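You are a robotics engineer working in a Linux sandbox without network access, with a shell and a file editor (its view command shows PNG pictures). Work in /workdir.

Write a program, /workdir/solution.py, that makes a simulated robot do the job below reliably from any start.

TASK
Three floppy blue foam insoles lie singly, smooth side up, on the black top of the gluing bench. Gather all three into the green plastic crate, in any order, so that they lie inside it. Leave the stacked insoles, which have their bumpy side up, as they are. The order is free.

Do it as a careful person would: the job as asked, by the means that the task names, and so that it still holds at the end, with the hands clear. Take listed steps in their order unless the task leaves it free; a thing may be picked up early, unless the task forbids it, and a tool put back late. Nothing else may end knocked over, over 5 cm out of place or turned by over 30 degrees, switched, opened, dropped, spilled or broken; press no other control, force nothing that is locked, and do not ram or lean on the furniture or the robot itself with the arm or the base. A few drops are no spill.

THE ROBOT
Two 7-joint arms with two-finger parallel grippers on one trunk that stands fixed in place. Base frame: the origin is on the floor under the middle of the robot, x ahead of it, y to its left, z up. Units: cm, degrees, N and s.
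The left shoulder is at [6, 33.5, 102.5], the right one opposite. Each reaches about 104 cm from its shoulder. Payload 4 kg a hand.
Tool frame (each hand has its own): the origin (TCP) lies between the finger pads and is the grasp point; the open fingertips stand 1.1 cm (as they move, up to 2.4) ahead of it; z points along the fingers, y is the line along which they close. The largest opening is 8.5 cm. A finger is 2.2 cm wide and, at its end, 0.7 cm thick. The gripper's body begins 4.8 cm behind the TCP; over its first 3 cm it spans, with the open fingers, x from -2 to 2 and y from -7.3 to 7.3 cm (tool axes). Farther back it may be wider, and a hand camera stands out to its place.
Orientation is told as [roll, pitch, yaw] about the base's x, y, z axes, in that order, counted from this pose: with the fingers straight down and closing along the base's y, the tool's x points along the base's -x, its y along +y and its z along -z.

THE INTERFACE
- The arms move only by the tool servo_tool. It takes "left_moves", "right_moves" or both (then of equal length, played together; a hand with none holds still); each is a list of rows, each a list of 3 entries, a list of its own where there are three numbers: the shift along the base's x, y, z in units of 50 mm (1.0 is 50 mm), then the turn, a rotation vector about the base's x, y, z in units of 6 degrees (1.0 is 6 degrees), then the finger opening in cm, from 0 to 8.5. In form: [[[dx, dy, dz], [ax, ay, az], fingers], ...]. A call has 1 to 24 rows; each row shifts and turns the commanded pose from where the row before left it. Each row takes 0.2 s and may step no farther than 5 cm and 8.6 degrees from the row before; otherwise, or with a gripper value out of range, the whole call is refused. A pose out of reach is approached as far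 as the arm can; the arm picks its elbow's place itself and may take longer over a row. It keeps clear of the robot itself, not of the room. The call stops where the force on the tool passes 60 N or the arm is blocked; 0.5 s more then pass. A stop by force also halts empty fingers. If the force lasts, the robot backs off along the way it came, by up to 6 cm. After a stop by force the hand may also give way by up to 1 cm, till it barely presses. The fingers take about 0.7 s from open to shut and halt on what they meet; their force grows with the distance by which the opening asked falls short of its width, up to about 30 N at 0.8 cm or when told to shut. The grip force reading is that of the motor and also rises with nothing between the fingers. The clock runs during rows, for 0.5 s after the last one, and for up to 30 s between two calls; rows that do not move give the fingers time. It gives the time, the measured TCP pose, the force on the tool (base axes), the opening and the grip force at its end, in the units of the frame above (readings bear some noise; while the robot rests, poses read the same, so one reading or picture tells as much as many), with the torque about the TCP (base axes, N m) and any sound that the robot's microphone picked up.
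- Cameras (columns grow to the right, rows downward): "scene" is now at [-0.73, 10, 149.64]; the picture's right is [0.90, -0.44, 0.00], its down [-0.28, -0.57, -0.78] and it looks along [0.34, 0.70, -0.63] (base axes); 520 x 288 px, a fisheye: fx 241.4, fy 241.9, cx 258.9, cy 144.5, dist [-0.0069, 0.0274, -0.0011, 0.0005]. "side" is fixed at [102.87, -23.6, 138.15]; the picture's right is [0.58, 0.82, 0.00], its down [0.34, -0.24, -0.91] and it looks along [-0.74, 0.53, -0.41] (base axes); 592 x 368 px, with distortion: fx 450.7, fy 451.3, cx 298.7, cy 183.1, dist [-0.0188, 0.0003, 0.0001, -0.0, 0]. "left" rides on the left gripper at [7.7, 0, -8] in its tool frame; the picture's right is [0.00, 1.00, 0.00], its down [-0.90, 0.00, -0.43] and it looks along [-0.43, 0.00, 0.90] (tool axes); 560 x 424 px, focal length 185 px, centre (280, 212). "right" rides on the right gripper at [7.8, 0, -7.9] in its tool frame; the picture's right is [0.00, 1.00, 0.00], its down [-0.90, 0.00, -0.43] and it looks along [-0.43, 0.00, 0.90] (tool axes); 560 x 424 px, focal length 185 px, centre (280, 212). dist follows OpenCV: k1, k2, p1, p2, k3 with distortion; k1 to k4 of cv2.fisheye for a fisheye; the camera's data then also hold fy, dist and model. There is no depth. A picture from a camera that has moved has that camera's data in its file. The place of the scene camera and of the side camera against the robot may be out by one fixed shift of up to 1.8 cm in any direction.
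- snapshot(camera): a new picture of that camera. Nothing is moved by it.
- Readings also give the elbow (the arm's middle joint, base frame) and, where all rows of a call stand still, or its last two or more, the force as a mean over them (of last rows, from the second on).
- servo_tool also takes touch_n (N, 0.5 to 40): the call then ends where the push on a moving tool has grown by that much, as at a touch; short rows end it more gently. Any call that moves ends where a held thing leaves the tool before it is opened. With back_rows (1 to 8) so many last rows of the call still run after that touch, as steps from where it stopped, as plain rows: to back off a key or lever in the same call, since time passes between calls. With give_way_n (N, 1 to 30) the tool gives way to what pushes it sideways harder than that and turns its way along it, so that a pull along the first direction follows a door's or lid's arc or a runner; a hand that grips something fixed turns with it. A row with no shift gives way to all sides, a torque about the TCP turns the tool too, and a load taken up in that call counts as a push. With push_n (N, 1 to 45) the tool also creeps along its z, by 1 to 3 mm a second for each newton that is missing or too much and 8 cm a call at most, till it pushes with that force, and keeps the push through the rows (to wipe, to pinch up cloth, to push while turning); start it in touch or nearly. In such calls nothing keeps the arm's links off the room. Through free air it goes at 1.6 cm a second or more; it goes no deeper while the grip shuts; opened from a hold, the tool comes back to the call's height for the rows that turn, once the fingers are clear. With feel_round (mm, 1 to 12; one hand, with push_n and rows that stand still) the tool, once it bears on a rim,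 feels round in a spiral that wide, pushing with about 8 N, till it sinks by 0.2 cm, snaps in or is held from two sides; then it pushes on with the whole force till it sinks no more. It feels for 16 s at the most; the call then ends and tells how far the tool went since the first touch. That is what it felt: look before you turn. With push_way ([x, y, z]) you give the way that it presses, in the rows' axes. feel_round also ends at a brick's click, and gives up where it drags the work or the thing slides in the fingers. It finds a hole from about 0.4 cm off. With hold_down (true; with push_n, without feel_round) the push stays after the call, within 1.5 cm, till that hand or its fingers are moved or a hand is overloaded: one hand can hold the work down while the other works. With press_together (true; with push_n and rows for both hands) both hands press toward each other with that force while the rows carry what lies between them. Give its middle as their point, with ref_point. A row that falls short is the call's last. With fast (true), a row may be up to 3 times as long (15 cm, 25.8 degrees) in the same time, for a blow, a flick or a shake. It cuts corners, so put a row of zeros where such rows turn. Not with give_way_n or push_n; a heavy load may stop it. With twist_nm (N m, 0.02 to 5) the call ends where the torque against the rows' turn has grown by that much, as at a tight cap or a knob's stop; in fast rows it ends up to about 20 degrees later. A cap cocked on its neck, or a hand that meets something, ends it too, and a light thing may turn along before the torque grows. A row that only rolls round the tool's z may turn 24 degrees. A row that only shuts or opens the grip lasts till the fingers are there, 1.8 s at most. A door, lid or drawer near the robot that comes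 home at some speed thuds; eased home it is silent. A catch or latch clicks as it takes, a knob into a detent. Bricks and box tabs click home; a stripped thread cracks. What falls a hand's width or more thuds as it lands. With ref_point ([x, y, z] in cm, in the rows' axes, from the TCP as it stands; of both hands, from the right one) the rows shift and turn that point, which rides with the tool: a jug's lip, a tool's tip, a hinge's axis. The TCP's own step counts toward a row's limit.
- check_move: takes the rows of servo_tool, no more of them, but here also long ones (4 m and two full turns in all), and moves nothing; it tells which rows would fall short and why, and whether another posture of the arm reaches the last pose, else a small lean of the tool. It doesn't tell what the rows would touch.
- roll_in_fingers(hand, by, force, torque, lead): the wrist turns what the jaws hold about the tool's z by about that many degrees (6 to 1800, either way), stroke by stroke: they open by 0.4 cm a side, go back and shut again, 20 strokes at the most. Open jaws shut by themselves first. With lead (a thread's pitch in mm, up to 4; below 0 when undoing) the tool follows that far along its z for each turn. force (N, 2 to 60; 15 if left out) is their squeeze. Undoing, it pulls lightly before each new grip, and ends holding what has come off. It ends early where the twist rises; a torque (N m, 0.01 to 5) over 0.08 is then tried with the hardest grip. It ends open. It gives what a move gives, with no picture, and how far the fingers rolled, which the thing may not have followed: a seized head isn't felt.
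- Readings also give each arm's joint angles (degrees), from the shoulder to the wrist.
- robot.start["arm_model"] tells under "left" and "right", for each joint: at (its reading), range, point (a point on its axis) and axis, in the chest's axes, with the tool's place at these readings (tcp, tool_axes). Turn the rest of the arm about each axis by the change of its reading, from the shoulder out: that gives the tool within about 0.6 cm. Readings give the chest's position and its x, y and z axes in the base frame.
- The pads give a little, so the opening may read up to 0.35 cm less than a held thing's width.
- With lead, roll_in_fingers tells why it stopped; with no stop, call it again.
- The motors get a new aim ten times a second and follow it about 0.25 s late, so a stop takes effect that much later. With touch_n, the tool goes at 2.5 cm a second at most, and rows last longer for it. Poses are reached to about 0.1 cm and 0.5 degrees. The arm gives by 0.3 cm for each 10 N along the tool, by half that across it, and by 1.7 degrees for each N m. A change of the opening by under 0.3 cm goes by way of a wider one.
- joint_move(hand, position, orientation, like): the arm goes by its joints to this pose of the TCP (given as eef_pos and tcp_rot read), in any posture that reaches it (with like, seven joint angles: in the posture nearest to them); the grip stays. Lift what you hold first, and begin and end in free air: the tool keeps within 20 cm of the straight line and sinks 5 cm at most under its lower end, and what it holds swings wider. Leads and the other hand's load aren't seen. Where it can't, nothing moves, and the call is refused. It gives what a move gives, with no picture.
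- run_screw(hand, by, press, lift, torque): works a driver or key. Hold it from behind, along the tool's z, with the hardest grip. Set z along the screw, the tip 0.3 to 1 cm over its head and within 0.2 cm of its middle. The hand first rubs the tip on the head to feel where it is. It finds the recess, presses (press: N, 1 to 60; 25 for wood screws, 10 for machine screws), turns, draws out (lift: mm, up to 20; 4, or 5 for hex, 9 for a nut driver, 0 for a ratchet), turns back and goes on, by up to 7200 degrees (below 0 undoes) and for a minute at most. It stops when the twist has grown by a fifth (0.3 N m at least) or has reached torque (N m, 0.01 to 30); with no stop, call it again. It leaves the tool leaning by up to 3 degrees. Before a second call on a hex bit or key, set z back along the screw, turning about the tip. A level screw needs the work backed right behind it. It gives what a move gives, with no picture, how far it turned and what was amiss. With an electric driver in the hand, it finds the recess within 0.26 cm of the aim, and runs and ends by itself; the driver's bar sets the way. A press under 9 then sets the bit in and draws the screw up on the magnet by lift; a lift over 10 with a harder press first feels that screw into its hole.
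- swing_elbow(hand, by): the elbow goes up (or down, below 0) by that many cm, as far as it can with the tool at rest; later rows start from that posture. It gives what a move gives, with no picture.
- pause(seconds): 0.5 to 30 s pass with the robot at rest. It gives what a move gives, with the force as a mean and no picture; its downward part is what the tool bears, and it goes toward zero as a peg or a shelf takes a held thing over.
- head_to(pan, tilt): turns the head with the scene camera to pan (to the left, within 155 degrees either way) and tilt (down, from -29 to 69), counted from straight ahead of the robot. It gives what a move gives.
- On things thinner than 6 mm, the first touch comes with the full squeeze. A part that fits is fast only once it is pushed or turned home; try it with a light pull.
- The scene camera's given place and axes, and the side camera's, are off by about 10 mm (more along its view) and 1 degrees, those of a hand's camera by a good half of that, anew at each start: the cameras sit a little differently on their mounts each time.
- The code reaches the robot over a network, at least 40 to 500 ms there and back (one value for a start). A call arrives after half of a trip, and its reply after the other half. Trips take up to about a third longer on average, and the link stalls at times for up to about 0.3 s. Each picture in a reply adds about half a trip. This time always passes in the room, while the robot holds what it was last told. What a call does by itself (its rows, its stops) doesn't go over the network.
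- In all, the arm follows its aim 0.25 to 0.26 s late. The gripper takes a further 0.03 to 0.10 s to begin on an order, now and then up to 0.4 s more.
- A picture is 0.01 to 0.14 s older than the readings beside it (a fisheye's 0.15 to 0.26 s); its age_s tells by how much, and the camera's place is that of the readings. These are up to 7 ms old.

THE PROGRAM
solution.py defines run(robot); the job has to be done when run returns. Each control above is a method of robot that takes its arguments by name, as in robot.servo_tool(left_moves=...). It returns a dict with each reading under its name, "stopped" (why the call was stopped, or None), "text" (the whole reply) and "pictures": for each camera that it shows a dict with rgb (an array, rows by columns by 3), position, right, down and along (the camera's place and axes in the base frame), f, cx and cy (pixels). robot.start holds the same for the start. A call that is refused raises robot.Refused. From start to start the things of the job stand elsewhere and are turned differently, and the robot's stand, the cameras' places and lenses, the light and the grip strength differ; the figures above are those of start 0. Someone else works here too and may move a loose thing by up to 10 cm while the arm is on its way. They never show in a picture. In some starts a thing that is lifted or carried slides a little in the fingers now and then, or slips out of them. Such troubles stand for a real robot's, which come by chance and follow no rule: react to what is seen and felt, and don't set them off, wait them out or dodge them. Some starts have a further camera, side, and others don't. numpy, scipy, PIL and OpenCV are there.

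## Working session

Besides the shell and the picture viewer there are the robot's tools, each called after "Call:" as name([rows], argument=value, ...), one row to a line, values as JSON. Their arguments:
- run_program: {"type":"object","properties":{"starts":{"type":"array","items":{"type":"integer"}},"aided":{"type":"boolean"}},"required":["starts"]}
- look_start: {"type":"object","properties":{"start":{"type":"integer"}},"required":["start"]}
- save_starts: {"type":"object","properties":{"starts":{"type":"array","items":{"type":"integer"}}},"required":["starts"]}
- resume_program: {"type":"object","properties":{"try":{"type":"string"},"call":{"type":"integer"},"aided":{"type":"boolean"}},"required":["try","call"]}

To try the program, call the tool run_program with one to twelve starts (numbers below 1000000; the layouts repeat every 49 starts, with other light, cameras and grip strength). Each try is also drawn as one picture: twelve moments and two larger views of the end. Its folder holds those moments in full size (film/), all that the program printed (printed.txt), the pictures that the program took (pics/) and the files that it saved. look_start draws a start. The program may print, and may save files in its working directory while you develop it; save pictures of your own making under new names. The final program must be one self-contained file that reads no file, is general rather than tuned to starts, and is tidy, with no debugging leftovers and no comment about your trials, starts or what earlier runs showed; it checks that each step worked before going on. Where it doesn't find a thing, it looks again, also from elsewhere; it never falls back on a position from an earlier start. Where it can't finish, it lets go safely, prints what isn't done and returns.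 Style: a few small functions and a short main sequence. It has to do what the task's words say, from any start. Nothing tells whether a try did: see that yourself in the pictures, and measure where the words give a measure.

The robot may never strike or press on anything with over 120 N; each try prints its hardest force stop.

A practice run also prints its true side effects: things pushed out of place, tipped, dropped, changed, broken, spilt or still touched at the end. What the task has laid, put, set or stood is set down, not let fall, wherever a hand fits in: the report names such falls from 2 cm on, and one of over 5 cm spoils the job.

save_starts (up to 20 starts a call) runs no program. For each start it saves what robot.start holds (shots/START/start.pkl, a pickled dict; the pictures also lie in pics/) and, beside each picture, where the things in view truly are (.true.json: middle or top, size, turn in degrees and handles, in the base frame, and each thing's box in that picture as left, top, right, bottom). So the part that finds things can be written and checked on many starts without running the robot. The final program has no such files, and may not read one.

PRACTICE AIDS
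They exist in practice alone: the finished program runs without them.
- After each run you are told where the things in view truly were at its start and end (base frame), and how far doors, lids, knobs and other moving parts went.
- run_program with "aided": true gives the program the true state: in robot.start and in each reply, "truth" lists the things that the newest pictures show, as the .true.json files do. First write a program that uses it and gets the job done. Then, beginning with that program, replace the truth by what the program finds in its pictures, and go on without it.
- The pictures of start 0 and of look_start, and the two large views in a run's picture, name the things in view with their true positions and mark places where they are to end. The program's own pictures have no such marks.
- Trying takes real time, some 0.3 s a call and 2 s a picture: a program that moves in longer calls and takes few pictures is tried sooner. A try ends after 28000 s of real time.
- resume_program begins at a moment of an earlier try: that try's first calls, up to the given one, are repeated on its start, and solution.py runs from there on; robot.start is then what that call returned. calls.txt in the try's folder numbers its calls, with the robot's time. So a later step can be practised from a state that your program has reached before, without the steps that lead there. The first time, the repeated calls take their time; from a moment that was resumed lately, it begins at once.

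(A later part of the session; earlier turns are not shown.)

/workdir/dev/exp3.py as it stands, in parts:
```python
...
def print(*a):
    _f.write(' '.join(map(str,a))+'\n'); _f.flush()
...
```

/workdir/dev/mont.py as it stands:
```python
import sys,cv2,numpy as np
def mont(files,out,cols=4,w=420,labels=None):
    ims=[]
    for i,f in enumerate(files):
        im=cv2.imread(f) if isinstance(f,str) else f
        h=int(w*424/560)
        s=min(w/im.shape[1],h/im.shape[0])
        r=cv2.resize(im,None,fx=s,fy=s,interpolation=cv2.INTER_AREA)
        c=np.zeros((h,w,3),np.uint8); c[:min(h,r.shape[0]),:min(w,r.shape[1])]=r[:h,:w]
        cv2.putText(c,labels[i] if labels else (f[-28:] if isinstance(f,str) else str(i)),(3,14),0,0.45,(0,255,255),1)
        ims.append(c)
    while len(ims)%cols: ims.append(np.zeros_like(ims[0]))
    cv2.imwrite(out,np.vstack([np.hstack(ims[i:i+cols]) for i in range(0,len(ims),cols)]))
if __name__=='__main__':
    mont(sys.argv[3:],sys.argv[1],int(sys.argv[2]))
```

```bash
cd /workdir && cat dev/core.py
```

```text
"""Gather the three loose insoles from the gluing bench into the green crate.

One hand does the job, guided by its own camera. It pinches each insole across the waist, gently
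enough to keep it flat, and sets it down on the crate's floor. An insole that leaves no room for
the jaws is first slid free with the fingertips.

Lengths are in cm and angles in degrees. A pose is (x, y, heading) in the base frame.
"""
from collections import namedtuple

import cv2
import numpy as np
from scipy.interpolate import splev, splprep
from scipy.optimize import least_squares
from scipy.spatial import cKDTree
from scipy.spatial.transform import Rotation

COUNT = 3
MAX_STEPS = 30

# An insole seen from its smooth side: origin where the jaws pinch, first axis toward the toe.
INSOLE = [(-11.1, 0.0), (-10.1, -2.0), (-8.2, -3.1), (-5.9, -3.4), (-3.7, -3.3), (-1.4, -3.25),
          (0.8, -3.4), (3.0, -3.9), (5.1, -4.8), (7.2, -5.6), (9.4, -5.9), (11.6, -5.9),
          (13.8, -5.4), (15.7, -4.1), (16.2, -2.0), (15.4, 0.0), (13.7, 1.5), (11.8, 2.7),
          (9.6, 3.4), (7.4, 3.6), (5.2, 3.7), (2.9, 3.5), (0.7, 3.4), (-1.6, 3.3), (-3.9, 3.3),
          (-6.1, 3.4), (-8.3, 3.2), (-10.3, 2.1), (-11.1, 0.0)]
THICKNESS, CENTRE, MIDLENGTH = 0.9, (3.3, -0.65), 2.55
CRATE_HALF, CRATE_HEIGHT, CRATE_FLOOR, CRATE_CORNER = np.array([27.0, 19.0]), 20.0, 1.2, 1.5
SLOT_PITCH, SLOT_LIMIT = 11.0, 14.0

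# The open hand seen from above, its camera toward the negative first axis.
HAND = [(4.8, 0), (2.3, 7.5), (-2.3, 7.5), (-9.5, 4.5), (-9.5, -4.5), (-2.3, -7.5), (2.3, -7.5)]
FINGERTIPS = [(a, b) for a in (-1.1, 1.1) for b in (-5.0, -4.2, 4.2, 5.0)]
CAMERA_OFFSET = 7.7
OPEN, PINCH, RELEASE = 8.5, 5.3, 7.8
TIP_OPEN, TIP_PINCH, TIP_SHUT = 1.1, 2.05, 2.4      # fingertips ahead of the TCP
CARRY, LOOK = CRATE_HEIGHT + 6.0, CRATE_HEIGHT + 16.0  # TCP heights over the bench
PEEL = 11.0                                            # a clinging insole stands on edge by here
MAX_TWIST, LEAN = 150.0, 20.0
TOUCH_N, GUARD_N = 4.0, 6.0

# side is -1 for the mirrored outline; support is the share of the outline seen against black.
Insole = namedtuple("Insole", "pose side support", defaults=(1, 0.0))
# A hand pose in the crate; entry is where the hand passes the rim, pitch the slots' spacing.
Slot = namedtuple("Slot", "xy yaw entry pitch")


class Setback(Exception):
    """A step did not work as planned."""


# ---------------------------------------------------------------- geometry

def wrap(angle):
    return (angle + 180.0) % 360.0 - 180.0


def unit(angle):
    return np.stack([np.cos(np.radians(angle)), np.sin(np.radians(angle))], -1)


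def bearing(vector):
    return np.degrees(np.arctan2(vector[1], vector[0]))


def apart(a, b):
    return np.linalg.norm(a[:2] - b[:2])


def to_base(points, pose):
    return np.asarray(points, float) @ unit([pose[2], pose[2] + 90]) + pose[:2]


def to_local(points, pose):
    return (np.asarray(points, float) - pose[:2]) @ unit([pose[2], pose[2] + 90]).T


def grid(half, step):
    """A square raster of points round the origin, as rows by columns by 2."""
    ticks = np.arange(-half, half + step / 2, step)
    return np.stack(np.meshgrid(ticks, ticks, indexing="ij"), -1)


SPLINE = splprep(np.transpose(INSOLE), s=0, per=True)[0]
OUTLINE = np.transpose(splev(np.arange(160) / 160, SPLINE))
NORMALS = np.transpose(splev(np.arange(160) / 160, SPLINE, der=1))[:, ::-1] * [1, -1]
NORMALS /= np.linalg.norm(NORMALS, axis=1, keepdims=True)
OUTLINE_TREE = cKDTree(OUTLINE)
HAND_OUTLINE = np.linspace(HAND, np.roll(HAND, 1, 0), 10).reshape(-1, 2)
ORIGIN = Insole(np.zeros(3))


def on_insole(points, insole):
    """Points of an insole's own frame, in the base frame."""
    return to_base(np.asarray(points) * [1, insole.side], insole.pose)


def off_insole(points, insole):
    """How far the points lie outside an insole's outline (below 0 inside)."""
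    local = to_local(points, insole.pose) * [1, insole.side]
    gap, nearest = OUTLINE_TREE.query(local)
    along_normal = np.sum((local - OUTLINE[nearest]) * NORMALS[nearest], -1)
    return np.where(gap < 1.0, along_normal, gap * np.sign(along_normal))


def off_crate(points, crate):
    """How far the points lie outside the crate's footprint (below 0 inside)."""
    over = np.abs(to_local(points, crate)) - CRATE_HALF
    return np.linalg.norm(np.maximum(over, 0), axis=-1) + np.minimum(over.max(-1), 0)


def away_from_crate(point, crate):
    """The direction in which a point gains distance from the crate fastest."""
    angles = np.arange(0.0, 360.0, 3.0)
    return angles[np.argmax(off_crate(point + unit(angles), crate))]


def face(margin):
    """Points that cover an insole's face, keeping a margin from its outline."""
    points = grid(16, 1.0)
    return points[off_insole(points, ORIGIN) < -margin]


def stencil(heading, side):
    """Weights of an insole's face and of a ring round it, for a search by correlation."""
    off = off_insole(grid(18, 0.5), Insole(np.array([0, 0, heading]), side))
    return [(part / part.sum()).astype(np.float32) for part in (off < -0.2, (off > 0.4) & (off < 1.4))]


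FACE, AREA = face(0.6), len(face(0.0))
STENCILS = {(heading, side): stencil(heading, side) for heading in range(0, 360, 6) for side in (1, -1)}


def overlap(insole, other):
    return np.mean(off_insole(on_insole(FACE, insole), other) < 0)


# ---------------------------------------------------------------- seeing

class View:
    """A hand camera's picture with its colour masks and its corrected camera pose."""

    def __init__(self, picture, mount):
        self.picture = picture
        self.focal, self.centre = picture["f"], np.array([picture["cx"], picture["cy"]])
        self.aim(mount)
        self.rgb = cv2.GaussianBlur(np.ascontiguousarray(picture["rgb"], np.uint8), (3, 3), 0.6)
        hue, sat, val = cv2.split(cv2.cvtColor(self.rgb, cv2.COLOR_RGB2HSV))
        red, green, blue = cv2.split(self.rgb.astype(np.int16))
        washed_out = (np.minimum(green, blue) >= 200) & (np.minimum(green, blue) >= red - 4)
        bluish = (hue >= 84) & (hue <= 118) & (sat >= 28) & (val >= 70) | washed_out
        self.blue = bluish & (val > 0.62 * cv2.dilate(val * bluish, np.ones((7, 7))))
        self.dark = ~self.blue & (val < 0.6 * cv2.dilate(val * bluish, np.ones((31, 31))))
        self.green = (hue >= 40) & (hue <= 69) & (sat >= 65) & (green - np.minimum(red, blue) >= 16)
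        rows, cols = np.indices(val.shape)
        outward = np.maximum(np.abs(cols - self.centre[0]) / self.focal - 0.7, 0)
        self.hand = (rows - self.centre[1]) / self.focal > 0.05 + 0.45 * outward
        self.hand &= ~self.blue & ~self.green & (val < 110)

    def aim(self, mount):
        """Apply a correction (shift, rotation vector) of the camera on its mount."""
        axes = np.stack([self.picture[name] for name in ("right", "down", "along")], 1)
        self.origin = self.picture["position"] + axes @ mount[:3]
        self.axes = axes @ Rotation.from_rotvec(mount[3:], degrees=True).as_matrix()

    def on_plane(self, pixels, z):
        """Where the pixels' rays meet the level plane z (far away for rays that miss it)."""
        rays = np.c_[(pixels - self.centre) / self.focal, np.ones(len(pixels))] @ self.axes.T
        return self.origin[:2] + rays[:, :2] * (z - self.origin[2]) / np.minimum(rays[:, 2:], -0.01)

    def sample(self, image, points, z, outside=False):
        """The image's values at the points of the level plane z."""
        rays = np.insert(points - self.origin[:2], 2, z - self.origin[2], -1) @ self.axes
        flat = rays[..., :2] / np.maximum(rays[..., 2:], 1e-3)
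        pixels = np.rint(flat * self.focal + self.centre).astype(int)
        inside = np.clip(pixels, 0, np.array(image.shape[1::-1]) - 1)
        return np.where((inside == pixels).all(-1), image[inside[..., 1], inside[..., 0]], outside)

    def border(self, mask, cover):
        """Pixels on the borders of a mask, except where the hand or a cover cuts it off."""
        found = cv2.findContours(mask.astype(np.uint8), cv2.RETR_LIST, cv2.CHAIN_APPROX_NONE)[0]
        pixels = np.vstack([np.zeros((0, 1, 2), int), *found])[:, 0]
        cut = cv2.dilate((cover | self.hand).astype(np.uint8), np.ones((7, 7)),
                         borderType=cv2.BORDER_CONSTANT, borderValue=1)
        return pixels[cut[pixels[:, 1], pixels[:, 0]] == 0]


def fit_insole(view, z, guess):
    """Fit the outline to the blue borders near a guess; None if no insole lies there."""
    edge = view.on_plane(view.border(view.blue, view.green), z)
    edge, insole = edge[np.linalg.norm(edge - guess.pose[:2], axis=1) < 20], guess
    for reach in (1.5, 0.6):
        near = edge[np.abs(off_insole(edge, insole)) < reach]
        if len(near) < 30:
            return None
        fit = least_squares(lambda pose: off_insole(near, Insole(pose, guess.side)), insole.pose,
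                            loss="cauchy", f_scale=reach / 4, x_scale=[1, 1, 5], max_nfev=30)
        insole = Insole(fit.x, guess.side)
    blue = view.sample(view.blue, on_insole(FACE, insole), z)
    seen = view.sample(~view.hand & ~view.green, on_insole(FACE, insole), z)
    if blue.mean() < 0.4 or blue.sum() < 0.9 * seen.sum():
        return None
    on_edge = cKDTree(near).query(on_insole(OUTLINE, insole))[0] < 0.55
    on_black = view.sample(view.dark, on_insole(OUTLINE + NORMALS, insole), z)
    return insole._replace(support=np.mean(on_edge & on_black))


def is_smooth(view, z, insole):
    """Whether the face lacks the fine contrast of the bumpy side."""
    red = view.rgb[..., 0] + np.float32(1)
    contrast = np.abs(cv2.GaussianBlur(red, (0, 0), 1) / cv2.GaussianBlur(red, (0, 0), 2.5) - 1)
    return np.median(view.sample(contrast, on_insole(face(1.6), insole), z, 0.0)) < 0.012


def find_insoles(view, z):
    """The insoles that lie singly on black at the level z, the most clearly outlined first."""
    points = grid(60, 0.5) + view.origin[:2]
    blue = view.sample(view.blue, points, z)
    bare = view.sample(~view.blue & ~view.hand & ~view.green, points, z)
    black = view.sample(view.dark & ~view.hand, points, z)
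    inner, outer = np.float32(blue - 2.0 * bare), np.float32(black - 1.0 * blue)
    best, shapes = np.zeros(blue.shape), np.zeros(blue.shape + (2,))
    for shape, (body, ring) in STENCILS.items():
        score = cv2.filter2D(inner, -1, body) + cv2.filter2D(outer, -1, ring)
        shapes[score > best] = shape
        best = np.maximum(best, score)
    likely = best > 0.7
    points, shapes, best, found = points[likely], shapes[likely], best[likely], []
    while best.any() and len(found) < 2 * COUNT:
        at = best.argmax()
        guess = Insole(np.append(points[at], shapes[at, 0]), shapes[at, 1])
        best[off_insole(points, guess) < 0] = 0
        insole = fit_insole(view, z, guess)
        if insole and insole.support > 0.4 and all(overlap(insole, other) < 0.6 for other in found):
            found.append(insole)
    return sorted(found, key=lambda insole: -insole.support)


def find_smooth_insoles(view, z):
    return [insole for insole in find_insoles(view, z) if is_smooth(view, z, insole)][:COUNT]


def find_level(view):
    """The level at which the picture's insoles have their true size, and those insoles."""
    trials = [(z, find_smooth_insoles(view, z)) for z in range(62, 87, 4)]
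    z, insoles = max(trials, key=lambda trial: sum(insole.support for insole in trial[1]))
    if insoles:
        z = calibrate([(view, insoles)], z)[1]
    return z, find_smooth_insoles(view, z)


def calibrate(sightings, z):
    """The camera's mounting error and the insoles' level that fit best, and whether all agree."""
    poses, groups = [], []
    for view, insoles in sightings:
        pixels = view.border(view.blue, view.green)
        for insole in insoles:
            index = next((i for i, pose in enumerate(poses) if apart(pose, insole.pose) < 4
                          and abs(wrap(pose[2] - insole.pose[2])) < 10), len(poses))
            if index == len(poses):
                poses.append(insole.pose)
            near = np.abs(off_insole(view.on_plane(pixels, z), insole)) < 0.7
            groups.append((view, pixels[near][::2], index, insole.side))

    def misfit(x):
        mount, level, blur, places = x[:6], x[6], x[7], x[8:].reshape(-1, 3)
        parts = [0.3 * mount]
        for view, pixels, index, side in groups:
            view.aim(mount)
            parts.append(off_insole(view.on_plane(pixels, level), Insole(places[index], side)) + blur)
        return np.concatenate(parts)

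    fit = least_squares(misfit, np.concatenate([np.zeros(6), [z, 0.1], *poses]), loss="soft_l1",
                        f_scale=0.15, max_nfev=40)
    agreed = len(groups) >= len(poses) + 2 and np.median(np.abs(fit.fun)) < 0.12
    return fit.x[:6], fit.x[6], agreed


def crate_patch(view, bench):
    """The mask of the largest green patch within the arm's range, with its cut-off parts."""
    green = cv2.morphologyEx(view.green.astype(np.uint8), cv2.MORPH_CLOSE, np.ones((3, 3)))
    green = cv2.morphologyEx(green, cv2.MORPH_OPEN, np.ones((3, 3)))
    _, labels, stats, middles = cv2.connectedComponentsWithStats(green)
    middles = view.on_plane(np.nan_to_num(middles), bench + CRATE_HEIGHT / 2)
    areas = stats[:, cv2.CC_STAT_AREA] * (np.linalg.norm(middles - view.origin[:2], axis=1) < 110)
    areas[0] = 0
    if areas.max() < 1500:
        return None, None
    middle = middles[areas.argmax()]
    belongs = (areas > 0.05 * areas.max()) & (np.linalg.norm(middles - middle, axis=1) < 70)
    return belongs[labels], middle


def off_silhouette(points, crate, view, bench):
    """How far points of the rim's plane lie outside the crate as the camera sees it."""
    arcs = unit(np.add.outer([0, 90, 180, 270], [0, 45, 90]))
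    rim = np.sign(arcs[:, 1:2]) * (CRATE_HALF - CRATE_CORNER) + CRATE_CORNER * arcs
    rim = to_base(rim.reshape(-1, 2), crate)
    foot = rim + (view.origin[:2] - rim) * CRATE_HEIGHT / (view.origin[2] - bench)
    corners = np.vstack([rim, foot])
    hull = corners[cv2.convexHull(np.float32(corners), returnPoints=False)[:, 0]]
    normals = (np.roll(hull, -1, 0) - hull)[:, ::-1] * [1, -1]
    normals /= np.linalg.norm(normals, axis=1, keepdims=True) + 1e-9
    return np.max(points @ normals.T - np.sum(hull * normals, 1), 1)


def find_crate(views, bench, known):
    """The crate's pose from its silhouettes; None if the views leave it in doubt."""
    edges, hulls, middle = [], [], None
    for view in views:
        patch, spot = crate_patch(view, bench)
        if patch is not None:
            hull = cv2.convexHull(cv2.findNonZero(patch.astype(np.uint8)))
            edge = view.border(patch, view.blue)[::2]
            outer = np.array([cv2.pointPolygonTest(hull, p.tolist(), True) < 2.5 for p in edge], bool)
            edges.append((view, view.on_plane(edge[outer], bench + CRATE_HEIGHT)))
            hulls.append((view, view.on_plane(hull[:, 0], bench + CRATE_HEIGHT)))
< truncated lines 319-495 >
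...ome),
                                                               apart(hand.shoulder, self.crate)))
        spot = idle.shoulder[:2] + 33 * unit(idle.outward * 35)
        idle.travel(spot, self.bench + LOOK + 6, idle.facing(spot) + idle.twist(idle.place[:2], idle.yaw) / 2)
        self.hand = worker

    def look_over(self, spot, height=LOOK, twist=0.0):
        """Bring the camera over a spot, as near as the arm allows, and take a picture."""
        hand, z = self.hand, self.bench + height
        yaw = hand.facing(spot) + twist
        xy = hand.within_reach(spot + CAMERA_OFFSET * unit(yaw), z)
        if abs(hand.read("joint angles")[2]) > 50 and not hand.holds():
            hand.move(hand.within_reach(hand.place[:2], self.bench + LOOK), self.bench + LOOK)
            hand.travel(xy, max(z, self.bench + LOOK), yaw)
        hand.move(xy, z, yaw)
        return hand.look()

    def survey(self):
        """See the insoles from several sides, which also calibrates the hand's camera."""
        if self.hand is None:
            self.get_bearings()
        self.hand.mount, sightings = np.zeros(6), []
        sense = np.sign(self.hand.twist(self.hand.place[:2], self.hand.yaw))
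        for sideways, height, twist in ((0, LOOK + 4, 120), (7, CARRY + 2, 40), (-7, LOOK, -50)):
            spot = self.home + sideways * unit(self.hand.facing(self.home) + 90)
            view = self.look_over(spot, height, sense * twist)
            insoles = find_smooth_insoles(view, self.level)
            sightings.append((view, insoles))
            if len(insoles) == COUNT:
                self.home = np.mean([on_insole(CENTRE, insole) for insole in insoles], 0)
        if not any(insoles for _, insoles in sightings):
            self.level = find_level(view)[0]
            raise Setback("the insoles are not in sight")
        mount, self.level, agreed = calibrate(sightings, self.level)
        if not agreed:
            raise Setback("the views of the insoles do not agree")
        self.hand.mount = mount
        self.look_over(self.crate[:2])
        self.surveyed = True

    def locate_crate(self):
        """Measure the crate from where the hand is, and from above it if that is not enough."""
        views = []
        for twist in (None, 0, 60, -60):
            views.append(self.hand.look() if twist is None else self.look_over(self.crate[:2], LOOK, twist))
            crate = find_crate(views, self.bench, self.crate)
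            if crate is not None:
                self.crate = crate
                return views[-1]
            spot = crate_patch(views[-1], self.bench)[1]
            if spot is not None and off_crate(spot, self.crate) > 0:
                self.crate = np.append(spot, self.crate[2])
        raise Setback("the crate is not clearly in sight")

    def note_contents(self, view):
        """Mark the parts of the crate's floor that a view from above shows covered."""
        if off_crate(view.origin[:2], self.crate) < -2:
            points, z = to_base(FLOOR, self.crate), self.level + CRATE_FLOOR
            filled = np.where(view.sample(~view.hand, points, z), view.sample(view.blue, points, z), self.filled)
            self.filled = cv2.morphologyEx(np.uint8(filled), cv2.MORPH_OPEN, np.ones((3, 3))) > 0

    def find_loose(self):
        """The insoles still on the bench, sought where they lay and then round the crate."""
        around = to_base([(1.3, 0), (0, 1.4), (-1.3, 0), (0, -1.4)] * CRATE_HALF, self.crate)
        spots = [self.home, self.crate[:2], *sorted(around, key=lambda spot: apart(spot, self.home))]
        for spot, twist in [(spot, twist) for twist in (0, 70) for spot in spots]:
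            view = self.look_over(spot, LOOK, twist)
            self.note_contents(view)
            loose = [insole for insole in find_insoles(view, self.level)
                     if off_crate(insole.pose[:2], self.crate) > 0
                     and (is_smooth(view, self.level, insole) or self.held and insole.support > 0.6)]
            if loose or self.count >= COUNT:
                return loose
        return []

    # ------------------------------------------------------------ picking up

    def plan_grasp(self, insole, others):
        """The room that the hand has to spare at an insole's waist, and its yaw there."""
        xy, options = insole.pose[:2], []
        for yaw in (insole.pose[2], insole.pose[2] + 180):
            if abs(self.hand.twist(xy, yaw)) < MAX_TWIST:
                pose = np.append(xy, yaw)
                rooms = [off_crate(to_base(HAND_OUTLINE, pose), self.crate).min() - 1.3]
                rooms += [off_insole(to_base(FINGERTIPS, pose), other).min() - 0.4 for other in others]
                options.append((min(rooms), yaw))
        return max(options, key=lambda option: min(option[0], 0))

    def fetch(self):
        """Pick up the next insole, or make room for that; False if none is left to fetch."""
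        self.note_contents(self.locate_crate())
        loose = self.find_loose() if self.delivered < COUNT else []
        if not loose:
            return False
        plans = [(insole, [other for other in loose if other is not insole]) for insole in loose]
        insole, others = max(plans, key=lambda plan: (min(self.plan_grasp(*plan)[0], 0),
                                                      -off_crate(plan[0].pose[:2], self.crate)))
        room, yaw = self.plan_grasp(insole, others)
        missed_before = self.missed is not None and apart(self.missed, insole.pose) < 5
        self.missed = None
        if room < 0 or missed_before:
            self.slide(insole, others)
        else:
            self.pick(insole, yaw)
        return True

    def recheck(self, insole):
        """The insole's pose in a new picture; a setback if it no longer lies where it did."""
        seen = fit_insole(self.hand.look(), self.level, insole)
        if seen is None or apart(seen.pose, insole.pose) > 1.5 or abs(seen.pose[2] - insole.pose[2]) > 6:
            raise Setback("the insole is not where it was")
        return seen

    def pick(self, insole, yaw):
        """Come down round the waist, feel the bench, pinch the foam and lift it."""
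        hand, turned = self.hand, yaw - insole.pose[2]
        hand.move(hand.within_reach(insole.pose[:2], self.bench + CARRY), self.bench + CARRY, yaw, opening=OPEN)
        for height in (13.0, 5.5):
            insole = self.recheck(insole)
            hand.move(insole.pose[:2], self.bench + height, insole.pose[2] + turned, touch_n=GUARD_N)
        insole = self.recheck(insole)
        xy, yaw = insole.pose[:2], insole.pose[2] + turned
        hand.move(xy, self.bench + 4.0, yaw, touch_n=GUARD_N)
        ground = hand.feel_down(xy, self.bench - 1.5, yaw) - TIP_OPEN
        hand.move(xy, ground + TIP_PINCH, yaw, opening=PINCH, rows=4)
        self.held, self.missed = (insole.side, -turned), xy
        if hand.holds():
            xy = xy + unit(away_from_crate(xy, self.crate)) * np.clip(
                3.0 - off_crate(on_insole(OUTLINE, insole), self.crate).min(), 0, 3)
            hand.move(xy, ground + 6.0, step=1.5)
        view = hand.look()
        between = to_base(grid(1.5, 0.5), np.append(hand.place[:2], yaw))
        if not hand.holds() or view.sample(view.blue, between, hand.place[2] - 1.2).mean() < 0.5:
            hand.move(hand.place[:2], hand.place[2], opening=OPEN, rows=2)
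            raise Setback("the grasp came up empty")
        self.felt, self.missed = min(self.felt, ground), None
        self.rise()

    def plan_slide(self, insole, others):
        """The shortest shift, toward the free bench, after which the insole can be grasped."""
        def cost(shift):
            moved = Insole(insole.pose + np.append(shift, 0), insole.side)
            lack = max(1.5 - self.plan_grasp(moved, others)[0], 0)
            crowding = sum(overlap(moved, other) for other in others)
            squeezed = max(-off_crate(on_insole(OUTLINE[::4], moved), self.crate).min(), 0)
            return (10 * (lack + squeezed) + 50 * crowding + np.linalg.norm(shift)
                    + 0.7 * apart(on_insole(CENTRE, moved), self.home))

        return min((length * unit(angle) for length in range(3, 16, 2) for angle in range(0, 360, 15)), key=cost)

    def slide(self, insole, others):
        """Press on the insole with shut fingers, leaning away from the crate, and draw it free."""
        hand, shift, centre = self.hand, self.plan_slide(insole, others), on_insole(CENTRE, insole)
        twist = hand.twist(centre, away_from_crate(centre, self.crate) + 180)
        yaw = hand.facing(centre) + np.clip(twist, -MAX_TWIST, MAX_TWIST)
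        xy = centre - TIP_SHUT * np.sin(np.radians(LEAN)) * unit(yaw)
        above = hand.within_reach(xy - 4 * unit(yaw), self.bench + CARRY)
        hand.move(above, self.bench + CARRY, yaw, opening=OPEN)
        self.recheck(insole)
        hand.move(above, self.bench + CARRY, yaw, lean=LEAN, opening=0.0)
        hand.move(xy, self.level + 6.0, yaw, lean=LEAN, touch_n=GUARD_N)
        z = hand.feel_down(xy, self.level, yaw, LEAN)
        hand.move(xy + shift, z, yaw, lean=LEAN, step=0.6, push_n=TOUCH_N, push_way=[0, 0, -1])
        hand.move(xy + shift, z + 3.0, yaw, lean=LEAN)
        self.rise()

    # ------------------------------------------------------------ setting down

    def slots(self, yaw):
        """Hand poses for three insoles side by side across the crate, as far as the arm reaches."""
        across = -MIDLENGTH * unit(yaw + self.held[1])
        places = [(u, to_base([u, 0], self.crate) + across) for u in np.arange(-SLOT_LIMIT, SLOT_LIMIT + 0.1, 0.5)]
        low = [u for u, xy in places if self.hand.reaches(xy, self.bench + 7)]
        high = [xy for u, xy in places if self.hand.reaches(xy, self.bench + CARRY)]
        if not high:
            return []
        pitch = min(SLOT_PITCH, (low[-1] - low[0]) / 2)
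        middle = np.clip(0, low[0] + pitch, low[-1] - pitch)
        spots = [to_base([middle + step * pitch, 0], self.crate) + across for step in (0, 1, -1)]
        return [Slot(xy, yaw, min(high, key=lambda entry: apart(entry, xy)), pitch) for xy in spots
                if abs(self.hand.twist(xy, yaw)) < MAX_TWIST]

    def lying_at(self, xy, yaw):
        """The held insole, were the hand at this pose."""
        return Insole(np.append(xy, yaw + self.held[1]), self.held[0])

    def taken(self, slot):
        """The share of the held insole that would lie on others in this slot."""
        covered = to_base(FLOOR[self.filled], self.crate)
        return np.sum(off_insole(covered, self.lying_at(slot.xy, slot.yaw)) < 0) / AREA

    def choose_slot(self):
        """The freest slot, the inner ones and those that need little twist first."""
        options = self.slots(self.crate[2] + 90) + self.slots(self.crate[2] - 90)
        if not options:
            raise Setback("the crate is out of reach")
        return min(options, key=lambda slot: (
            -round(slot.pitch), round(10 * self.taken(slot)), round(apart(slot.xy, self.crate) / 6),
            abs(self.hand.twist(slot.xy, slot.yaw)) // 90, apart(slot.xy, self.home)))

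    def deliver(self):
        """Carry the held insole over the crate, set it on the floor and see that it lies there."""
        hand, slot, crate = self.hand, self.choose_slot(), self.crate
        above = hand.within_reach(slot.xy, self.bench + LOOK)
        hand.move(above, self.bench + LOOK, slot.yaw)
        self.locate_crate()
        if apart(crate, self.crate) > 1.0 or abs(crate[2] - self.crate[2]) > 3:
            raise Setback("the crate is not where it was")
        hand.move(slot.entry, self.bench + CARRY, slot.yaw)
        ground = self.felt + CRATE_FLOOR + THICKNESS * (self.taken(slot) > 0.05)
        hand.move(slot.xy, ground + 5.5, slot.yaw, touch_n=GUARD_N)
        lying = self.set_down(ground)
        hand.move(slot.entry, self.bench + CARRY, slot.yaw, opening=OPEN)
        hand.move(above, self.bench + LOOK)
        view = hand.look()
        if view.sample(view.blue, on_insole(FACE, lying), ground + THICKNESS).mean() < 0.6:
            raise Setback("the insole is not seen where it was set down")
        self.delivered += 1

    def set_down(self, ground):
        """Lower the held insole till it all but rests, let go and rise clear; gives its place."""
        hand, xy = self.hand, self.hand.place[:2]
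        hand.steer(xy, ground + TIP_PINCH + 0.4, step=0.4, touch_n=TOUCH_N)
        if not hand.holds():
            raise Setback("the insole left the fingers")
        lying = self.lying_at(xy, hand.yaw)
        hand.move(xy, hand.place[2], opening=RELEASE, rows=4)
        hand.move(xy, ground + PEEL, step=0.8)
        if fit_insole(hand.look(), ground + THICKNESS, lying) is None:
            for sideways in (2.5, -2.5):  # foam may cling to a pad: rub it off against the ground
                hand.steer(xy + sideways * unit(hand.yaw + 90), ground + 3.0, touch_n=TOUCH_N)
                hand.move(xy, ground + PEEL, step=0.8)
        return lying

    def rise(self):
        """Bring the hand upright and above the crate's rim; empty fingers open there."""
        hand, z = self.hand, self.bench + CARRY
        lean, opening = -hand.read("tcp_rot")[1], PINCH if hand.holds() else OPEN
        if hand.place[2] < z - 1:
            hand.move(hand.within_reach(hand.place[:2], z), z, lean=lean)
        if abs(lean) > 2 or opening != hand.opening:
            hand.move(hand.place[:2], hand.place[2], opening=opening)

    def step(self):
        """Do what is due next; False once nothing more can be done."""
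        if not self.surveyed:
            self.survey()
            return True
        self.rise()
        if self.hand.holds():
            self.deliver()
            return True
        return self.fetch()

    def withdraw(self):
        """Put back anything still held and leave the hand high over the bench."""
        if self.hand is None:
            return
        self.rise()
        if self.hand.holds():
            self.hand.move(self.home, self.bench + CARRY)
            self.hand.move(self.home, self.bench + 7.0, touch_n=GUARD_N)
            self.set_down(self.felt)
            self.rise()
        self.hand.move(self.hand.within_reach(self.home, self.bench + LOOK), self.bench + LOOK,
                       self.hand.facing(self.home))


def run(robot):
    job = Job(robot)
    for _ in range(MAX_STEPS):
        try:
            if not job.step():
                break
        except (Setback, robot.Refused) as setback:
            print("Setback:", setback)
    try:
        job.withdraw()
    except (Setback, robot.Refused) as setback:
        print("Could not withdraw the hand:", setback)
    if job.count >= COUNT:
        print("Done: all three insoles lie in the crate.")
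    else:
        print(f"Not done: {COUNT - job.count} of the {COUNT} insoles could not be brought into the crate.")
```

```bash
cd /workdir && cat dev/tail.py; echo ------; cat dev/slip.py; echo ------; cat dev/chk.sh; echo -----; cat dev/snaps.py; ls dev; ls runs | tail -20
```

```text
# ---- dev logging
import time as _time, traceback as _tb
_run = run
_log = None
def _w(*a):
    _log.write(' '.join(map(str, a)) + '\n'); _log.flush()
class _Spy:
    def __init__(s, robot):
        s.r = robot; s.start = robot.start; s.Refused = robot.Refused; s.n = 0; s.pics = 0
    def __getattr__(s, name):
        f = getattr(s.r, name)
        def call(**kw):
            s.n += 1
            try:
                r = f(**kw)
            except s.Refused as e:
                _w(s.n, name, 'REFUSED', e); raise
            st = [x.name for x in _tb.extract_stack()[:-1] if x.name not in ('run', '<module>', 'call', 'step', 'wrapped')][-4:]
            if name == 'snapshot':
                s.pics += 1; _w(s.n, 'snap', s.pics, '/'.join(st))
            else:
                h = 'right' if 'right_moves' in kw or kw.get('hand') == 'right' else 'left'
                _w(s.n, name[:5], h[0], 't%.0f' % r['clock'], r[h + '_eef_pos'], r[h + '_tcp_rot'], 'F', r[h + '_wrist_force'], 'w', r[h + '_grip_width'], 'g', r[h + '_grip_force'], r['stopped'] or '', '/'.join(st))
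            return r
        return call
def _trace(cls, name, show):
    f = getattr(cls, name)
    def wrapped(self, *a, **k):
        try:
            r = f(self, *a, **k)
        except Setback as e:
            _w('  !!', name, e); raise
        _w('  ==', name, show(self, r)); return r
    setattr(cls, name, wrapped)
def _ins(l): return [(np.round(i.pose, 1).tolist(), int(i.side), round(float(i.support), 2)) for i in l]
_trace(Job, 'get_bearings', lambda j, r: (j.level, j.home, j.crate, j.hand.side))
_trace(Job, 'survey', lambda j, r: (j.level, j.home, j.hand.mount))
_trace(Job, 'locate_crate', lambda j, r: j.crate)
_trace(Job, 'find_loose', lambda j, r: (_ins(r), j.filled.sum() / AREA, j.delivered))
_trace(Job, 'recheck', lambda j, r: _ins([r]))
_trace(Job, 'pick', lambda j, r: (j.felt, j.held))
_trace(Job, 'slide', lambda j, r: '')
_trace(Job, 'plan_slide', lambda j, r: r)
_trace(Job, 'deliver', lambda j, r: j.delivered)
def run(robot):
    global _log
    _log = open('log.txt', 'w'); np.set_printoptions(suppress=True, precision=2)
    try:
        _run(_Spy(robot))
    except Exception:
        _w(_tb.format_exc()); raise
------

# ---- dev: emulated slips
_call0 = _Spy.__getattr__
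def _ga(s, name):
    f = _call0(s, name)
    if name != 'servo_tool':
        return f
    def call(**kw):
        if not hasattr(s, 'plan'):
            rng = np.random.default_rng(int(abs(s.start['left_eef_pos'][0] * 977 + s.start['left_wrist_force'][0] * 131 + s.start['left_wrist_force'][1] * 1310)) + SEED)
            s.plan = [int(rng.integers(0, 3)), rng.choice(['rise', 'deliver', 'deliver', 'deliver']), rng.uniform(0.15, 0.9)]; s.seen = 0
            _w('SLIPPLAN', s.plan)
        names = [x.name for x in _tb.extract_stack()]
        rows = kw.get('left_moves')
        if rows and rows[0][2] == PINCH and len(rows) >= 4 and s.plan[1] in names and 'touch_n' not in kw and 'set_down' not in names and sum(r[0][2] for r in rows) > 0.5:
            s.seen += 1
            if s.seen == s.plan[0] + 1:
                k = max(1, int(len(rows) * s.plan[2]))
                f(left_moves=rows[:k] + [[rows[k][0], rows[k][1], 7.6]])
                r = dict(f(left_moves=[[[0, 0, 0], [0, 0, 0], 7.6]] * 2 + [[[0, 0, 0], [0, 0, 0], PINCH]]))
                r['stopped'] = 'EMULATED slip'; _w('SLIP at', r['left_eef_pos'])
                return r
        return f(**kw)
    return call
_Spy.__getattr__ = _ga
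SEED = 0
------
for d in runs/$1_*; do echo "$d calls $(wc -l < $d/calls.txt) snaps $(grep -c ' snap ' $d/log.txt) rub $(grep -c 'set_down/steer' $d/log.txt) heldlooks $(grep -c 'deliver/locate_crate/look_over/look' $d/log.txt) slides $(grep -c plan_slide $d/log.txt) $(tr '\n' ' ' < $d/printed.txt | cut -c1-300)"; done
-----
import sys,glob
sys.path.insert(0,'dev')
from mont import mont
d=sys.argv[1]; f=[x for x in sorted(glob.glob(d+'/pics/*.png')) if '/000_' not in x]
idx=[int(a) for a in sys.argv[2:]]
mont([f[i-1] for i in idx],'dev/m1.png',min(len(idx),3 if len(idx)<=6 else 4),w=500 if len(idx)<=6 else 400,labels=[str(i) for i in idx])
base.py
chk.sh
core.py
core_v1.py
cyc.py
cycsum.py
exp1.py
exp2.py
exp3.py
exp4.py
m1.png
m2.png
mont.py
o.png
outline.py
outs.pkl
rect.py
showcrate.py
slip.py
snaps.py
stick.py
summary.py
tail.py
test_cal.py
test_off.py
test_start.py
vision.py
028_start0
028_start18
028_start7
028_start9
029_start0
029_start18
029_start7
029_start9
030_start0
031_start7
032_start0
032_start1
032_start14
032_start17
032_start2
032_start21
032_start22
032_start3
032_start5
032_start6
```

```bash
cd /workdir && sed -n 317,498p dev/core.py
```

```text
            hulls.append((view, view.on_plane(hull[:, 0], bench + CRATE_HEIGHT)))
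            middle = spot
    count = sum(len(points) for _, points in edges)
    if count < 60:
        return None

    def misfit(crate):
        gaps = [off_silhouette(points, crate, view, bench) for view, points in edges]
        spill = [off_silhouette(points, crate, view, bench).clip(0) for view, points in hulls]
        return np.concatenate(gaps + spill)

    fits = [least_squares(misfit, [*middle, heading], loss="soft_l1", f_scale=0.3, x_scale=[1, 1, 2],
                          max_nfev=40) for heading in range(0, 180, 20)]
    best = min(fits, key=lambda fit: fit.cost)
    good = np.abs(best.fun[:count]) < 0.8
    slopes = best.jac[:count][good, :2]
    pinned = np.linalg.eigvalsh(slopes.T @ slopes)[0] > 12
    rivals = [fit for fit in fits if apart(fit.x, best.x) > 2.5 and fit.cost < 1.5 * best.cost + 3]
    if good.mean() > 0.85 and pinned and not rivals:
        return np.append(best.x[:2], known[2] + wrap(2 * (best.x[2] - known[2])) / 2)
    return known if count > 100 and np.mean(np.abs(misfit(known)) < 0.8) > 0.9 else None


# ---------------------------------------------------------------- moving

class Hand:
    """One arm with its fingers pointing down, moved to absolute places."""

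    def __init__(self, robot, side):
        self.robot, self.side, self.reply = robot, side, robot.start
        model = robot.start["arm_model"][side]
        shoulder, elbow, wrist = np.array(model["point"])[[1, 3, 5]]
        self.shoulder = shoulder + robot.start["chest position"]
        self.span = np.linalg.norm(elbow - shoulder) + np.linalg.norm(wrist - elbow) - 1.2
        self.length = np.linalg.norm(wrist - model["tcp"])
        self.sense = np.sign(model["axis"][0][2])
        self.outward = np.sign(self.shoulder[1])
        self.mount, self.opening = np.zeros(6), OPEN

    def read(self, name):
        return np.array(self.reply[f"{self.side}_{name}"], float)

    @property
    def place(self):
        return self.read("eef_pos")

    @property
    def yaw(self):
        return self.read("tcp_rot")[2]

    def holds(self):
        return self.opening == PINCH and self.read("grip_force") > 4.0

    def look(self):
        return View(self.robot.snapshot(camera=self.side)["pictures"][self.side], self.mount)

    def facing(self, xy):
        """The yaw that leaves the wrist joint in the middle of its range at this place."""
        return bearing(self.shoulder[:2] - xy)

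    def twist(self, xy, yaw):
        return wrap(yaw - self.facing(xy))

    def radius(self, z):
        return np.sqrt(self.span ** 2 - (z + self.length - self.shoulder[2]) ** 2)

    def reaches(self, xy, z):
        return apart(xy, self.shoulder) <= self.radius(z)

    def within_reach(self, xy, z):
        """The place nearest to xy that the hand reaches comfortably at the height z."""
        distance = np.clip(apart(xy, self.shoulder), 24.0, self.radius(z))
        return self.shoulder[:2] - distance * unit(self.facing(xy))

    def travel(self, xy, z, yaw):
        """Go through free air by the joints, into the plain posture with the elbow up."""
        turn, twist = wrap(self.facing(xy) + 180), self.twist(xy, yaw)
        like = [self.sense * turn, 10, 0, 90, 0, 80, self.sense * twist]
        self.reply = self.robot.joint_move(hand=self.side, position=[*map(float, xy), float(z)],
                                           orientation=[0.0, 0.0, float(wrap(yaw))],
                                           like=list(map(float, like)))
        self.confirm(np.append(xy, z), yaw)

    def steer(self, xy, z, yaw=None, lean=0.0, opening=None, step=4.0, rows=1, **feel):
        """Head for a pose in a straight line; tells why the call stopped early, if it did."""
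        start, tilt, grip = self.place, self.read("tcp_rot"), self.opening
        yaw = tilt[2] if yaw is None else yaw
        self.opening = grip if opening is None else opening
        turn = (self.twist(xy, yaw) - self.twist(start[:2], tilt[2])
                + wrap(self.facing(xy) - self.facing(start[:2])))
        shift, change = np.append(xy, z) - start, np.array([-tilt[0], -lean - tilt[1], turn])
        count = int(np.ceil(max(rows, np.linalg.norm(shift) / step, np.linalg.norm(change) / 7.5)))
        parts = np.linspace(0, 1, count + 1)
        way = Rotation.from_euler("xyz", tilt + np.outer(parts, change), degrees=True)
        turns = (way[1:] * way[:-1].inv()).as_rotvec(degrees=True)
        moves = [[(shift / count / 5).tolist(), (axis / 6).tolist(), float(width)]
                 for axis, width in zip(turns, np.linspace(grip, self.opening, count + 1)[1:])]
        for first in range(0, count, 24):
            self.reply = self.robot.servo_tool(**{f"{self.side}_moves": moves[first:first + 24]}, **feel)
            if self.reply["stopped"]:
                break
        return self.reply["stopped"]

    def move(self, xy, z, yaw=None, **how):
        """Go to a pose in a straight line and check that the hand got there."""
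        stopped = self.steer(xy, z, yaw, **how)
        if stopped:
            raise Setback(stopped)
        self.confirm(np.append(xy, z), yaw)

    def confirm(self, place, yaw):
        if np.linalg.norm(self.place - place) > 1.2 or yaw is not None and abs(wrap(self.yaw - yaw)) > 4:
            raise Setback("the hand fell short of its aim")

    def feel_down(self, xy, z, yaw=None, lean=0.0):
        """Sink gently till the fingertips touch, to z at the lowest; gives the TCP's height."""
        if not self.steer(xy, z, yaw, lean, step=0.4, touch_n=TOUCH_N):
            raise Setback("the fingers found nothing to touch")
        return self.place[2]


# ---------------------------------------------------------------- the job

FLOOR = grid(25, 1.0)[:, 8:-8]  # the crate's floor, in the crate's own frame


class Job:
    """What is known of the bench, the crate and the insoles, and the steps of the work."""

    def __init__(self, robot):
        self.hands = [Hand(robot, side) for side in ("left", "right")]
        self.first_views = [View(robot.start["pictures"][hand.side], hand.mount) for hand in self.hands
                            if hand.side in robot.start["pictures"]]
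        self.hand = None
        self.level = None       # the insoles' upper face, as the camera sees it
        self.felt = np.inf      # the bench top, as the fingers feel it
        self.home = None        # the middle of where the insoles were found
        self.crate = None
        self.surveyed = False
        self.filled = np.zeros(FLOOR.shape[:2], bool)
        self.delivered = 0
        self.held = None        # the held insole's side, and its heading less the hand's yaw
        self.missed = None      # where the last grasp came up empty

    @property
    def bench(self):
        return self.level - THICKNESS

    @property
    def count(self):
        return max(self.delivered, int(self.filled.sum() / AREA + 0.6))

    # ------------------------------------------------------------ looking

    def wide_views(self):
        """The pictures at hand, then pictures from a sweep of each arm."""
        yield from self.first_views
        for angle in (0, 45, 90):
            for hand in self.hands:
                spot = hand.shoulder[:2] + 40 * unit(hand.outward * angle)
                hand.travel(spot, max(hand.place[2], hand.shoulder[2] + 10), hand.facing(spot))
                yield hand.look()

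    def get_bearings(self):
        """Find the insoles and the crate roughly, choose the hand and park the other."""
        views, insoles, crates = [], [], []
        for view in self.wide_views():
            views.append(view)
            if not insoles:
                self.level, insoles = find_level(view)
            crates = [spot for _, spot in (crate_patch(v, self.bench) for v in views) if spot is not None]
            if insoles and crates:
                break
        else:
            raise Setback("the insoles or the crate are not in sight")
        self.home = np.mean([on_insole(CENTRE, insole) for insole in insoles], 0)
        self.crate = np.append(crates[0], 0.0)
        worker, idle = sorted(self.hands, key=lambda hand: max(apart(hand.shoulder, self.home),
                                                               apart(hand.shoulder, self.crate)))
        spot = idle.shoulder[:2] + 33 * unit(idle.outward * 35)
        idle.travel(spot, self.bench + LOOK + 6, idle.facing(spot) + idle.twist(idle.place[:2], idle.yaw) / 2)
        self.hand = worker
```

```bash
cd /workdir && sed -i "s/if not hasattr(s, 'plan'):/if 'plan' not in s.__dict__:/" dev/slip.py && cat dev/core.py dev/tail.py dev/slip.py > solution.py && python3 -c "import solution; print('ok')"
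```

```text
ok
```

Call:
run_program(starts=[0], aided=true)

```text
start 0: the program ran to its end; ended at 171 s after 85 calls; force stops 0; side effects: none; picture: runs/033_start0/film.png
truly, at the start (base frame, cm): size 43 right insole middle [39.4, 23.0, 72.5]; spare crate top [31.9, 77.8, 73.2], turned -52.0 degrees; size 43 right insole middle [39.4, 35.0, 72.5]; size 43 right insole middle [39.4, 11.0, 72.5]
truly, at the end (base frame, cm): size 43 right insole middle [39.5, 67.8, 73.7]; spare crate top [31.9, 77.8, 73.2], turned -52.0 degrees; size 43 right insole middle [31.1, 77.7, 73.7]; size 43 right insole middle [24.4, 86.4, 73.7]
truly, parts that move: glue roller turns from 0 (shut) to 360 (open) degrees: 0 at the start, 0 to 0 on the way, 0 at the end; pressure roller turns from 0 (shut) to 360 (open) degrees: 0 at the start, 0 to 0 on the way, 0 at the end; gluer switch turns from -45 (shut) to 45 (open) degrees: -45 at the start, -45 to -45 on the way, -45 at the end; belt switch turns from -45 (shut) to 45 (open) degrees: -45 at the start, -45 to -45 on the way, -45 at the end; belt speed dial turns from -45 (shut) to 45 (open) degrees: -45 at the start, -45 to -45 on the way, -45 at the end
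Setback: EMULATED slip
Done: all three insoles lie in the crate.
```

```bash
cd /workdir && grep -n -E "SLIP|!!|==" runs/033_start0/log.txt | cut -c1-220
```

```text
2:  == get_bearings (np.float64(73.09940072867582), array([39.48, 23.68]), array([31.54, 82.02,  0.  ]), 'left')
3:SLIPPLAN [1, np.str_('deliver'), 0.8776271058038888]
12:  == survey (np.float64(73.03925723634026), array([39.49, 23.26]), array([-0.3 , -0.24, -0.07, -0.2 ,  0.84, -0.08]))
14:  == locate_crate [ 32.09  77.76 -51.78]
19:  == find_loose ([([42.5, 22.2, 177.1], 1, 1.0), ([42.6, 10.2, 177.0], 1, 0.99), ([42.5, 34.2, 177.1], 1, 0.93)], np.float64(0.0), 0)
22:  == recheck [([42.6, 34.2, 177.4], 1, 0.73)]
25:  == recheck [([42.6, 34.2, 177.3], 1, 0.51)]
28:  == recheck [([42.6, 34.2, 177.4], 1, 0.32)]
35:  == pick (np.float64(71.97), (np.float64(1.0), np.float64(-0.0)))
38:  == locate_crate [ 32.03  77.68 -51.65]
48:  == deliver 1
50:  == locate_crate [ 32.05  77.68 -51.63]
53:  == find_loose ([([42.5, 22.1, 177.0], 1, 1.0), ([42.6, 10.1, 177.1], 1, 0.96)], np.float64(1.0), 1)
56:  == recheck [([42.6, 22.3, 177.1], 1, 0.76)]
59:  == recheck [([42.6, 22.2, 177.0], 1, 0.51)]
62:  == recheck [([42.6, 22.2, 177.2], 1, 0.33)]
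69:  == pick (np.float64(71.97), (np.float64(1.0), np.float64(-0.0)))
72:SLIP at [41.08, 66.86, 107.44]
73:  !! deliver EMULATED slip
76:  == locate_crate [ 32.07  77.82 -51.64]
79:  == find_loose ([([42.6, 10.2, 177.1], 1, 0.99)], np.float64(1.9948453608247423), 1)
82:  == recheck [([42.5, 10.2, 177.1], 1, 0.74)]
85:  == recheck [([42.6, 10.2, 177.1], 1, 0.51)]
88:  == recheck [([42.7, 10.2, 177.1], 1, 0.36)]
95:  == pick (np.float64(71.97), (np.float64(1.0), np.float64(-0.0)))
98:  == locate_crate [ 32.05  77.69 -51.58]
108:  == deliver 2
110:  == locate_crate [ 32.07  77.72 -51.6 ]
113:  == find_loose ([], np.float64(3.0257731958762886), 2)
```

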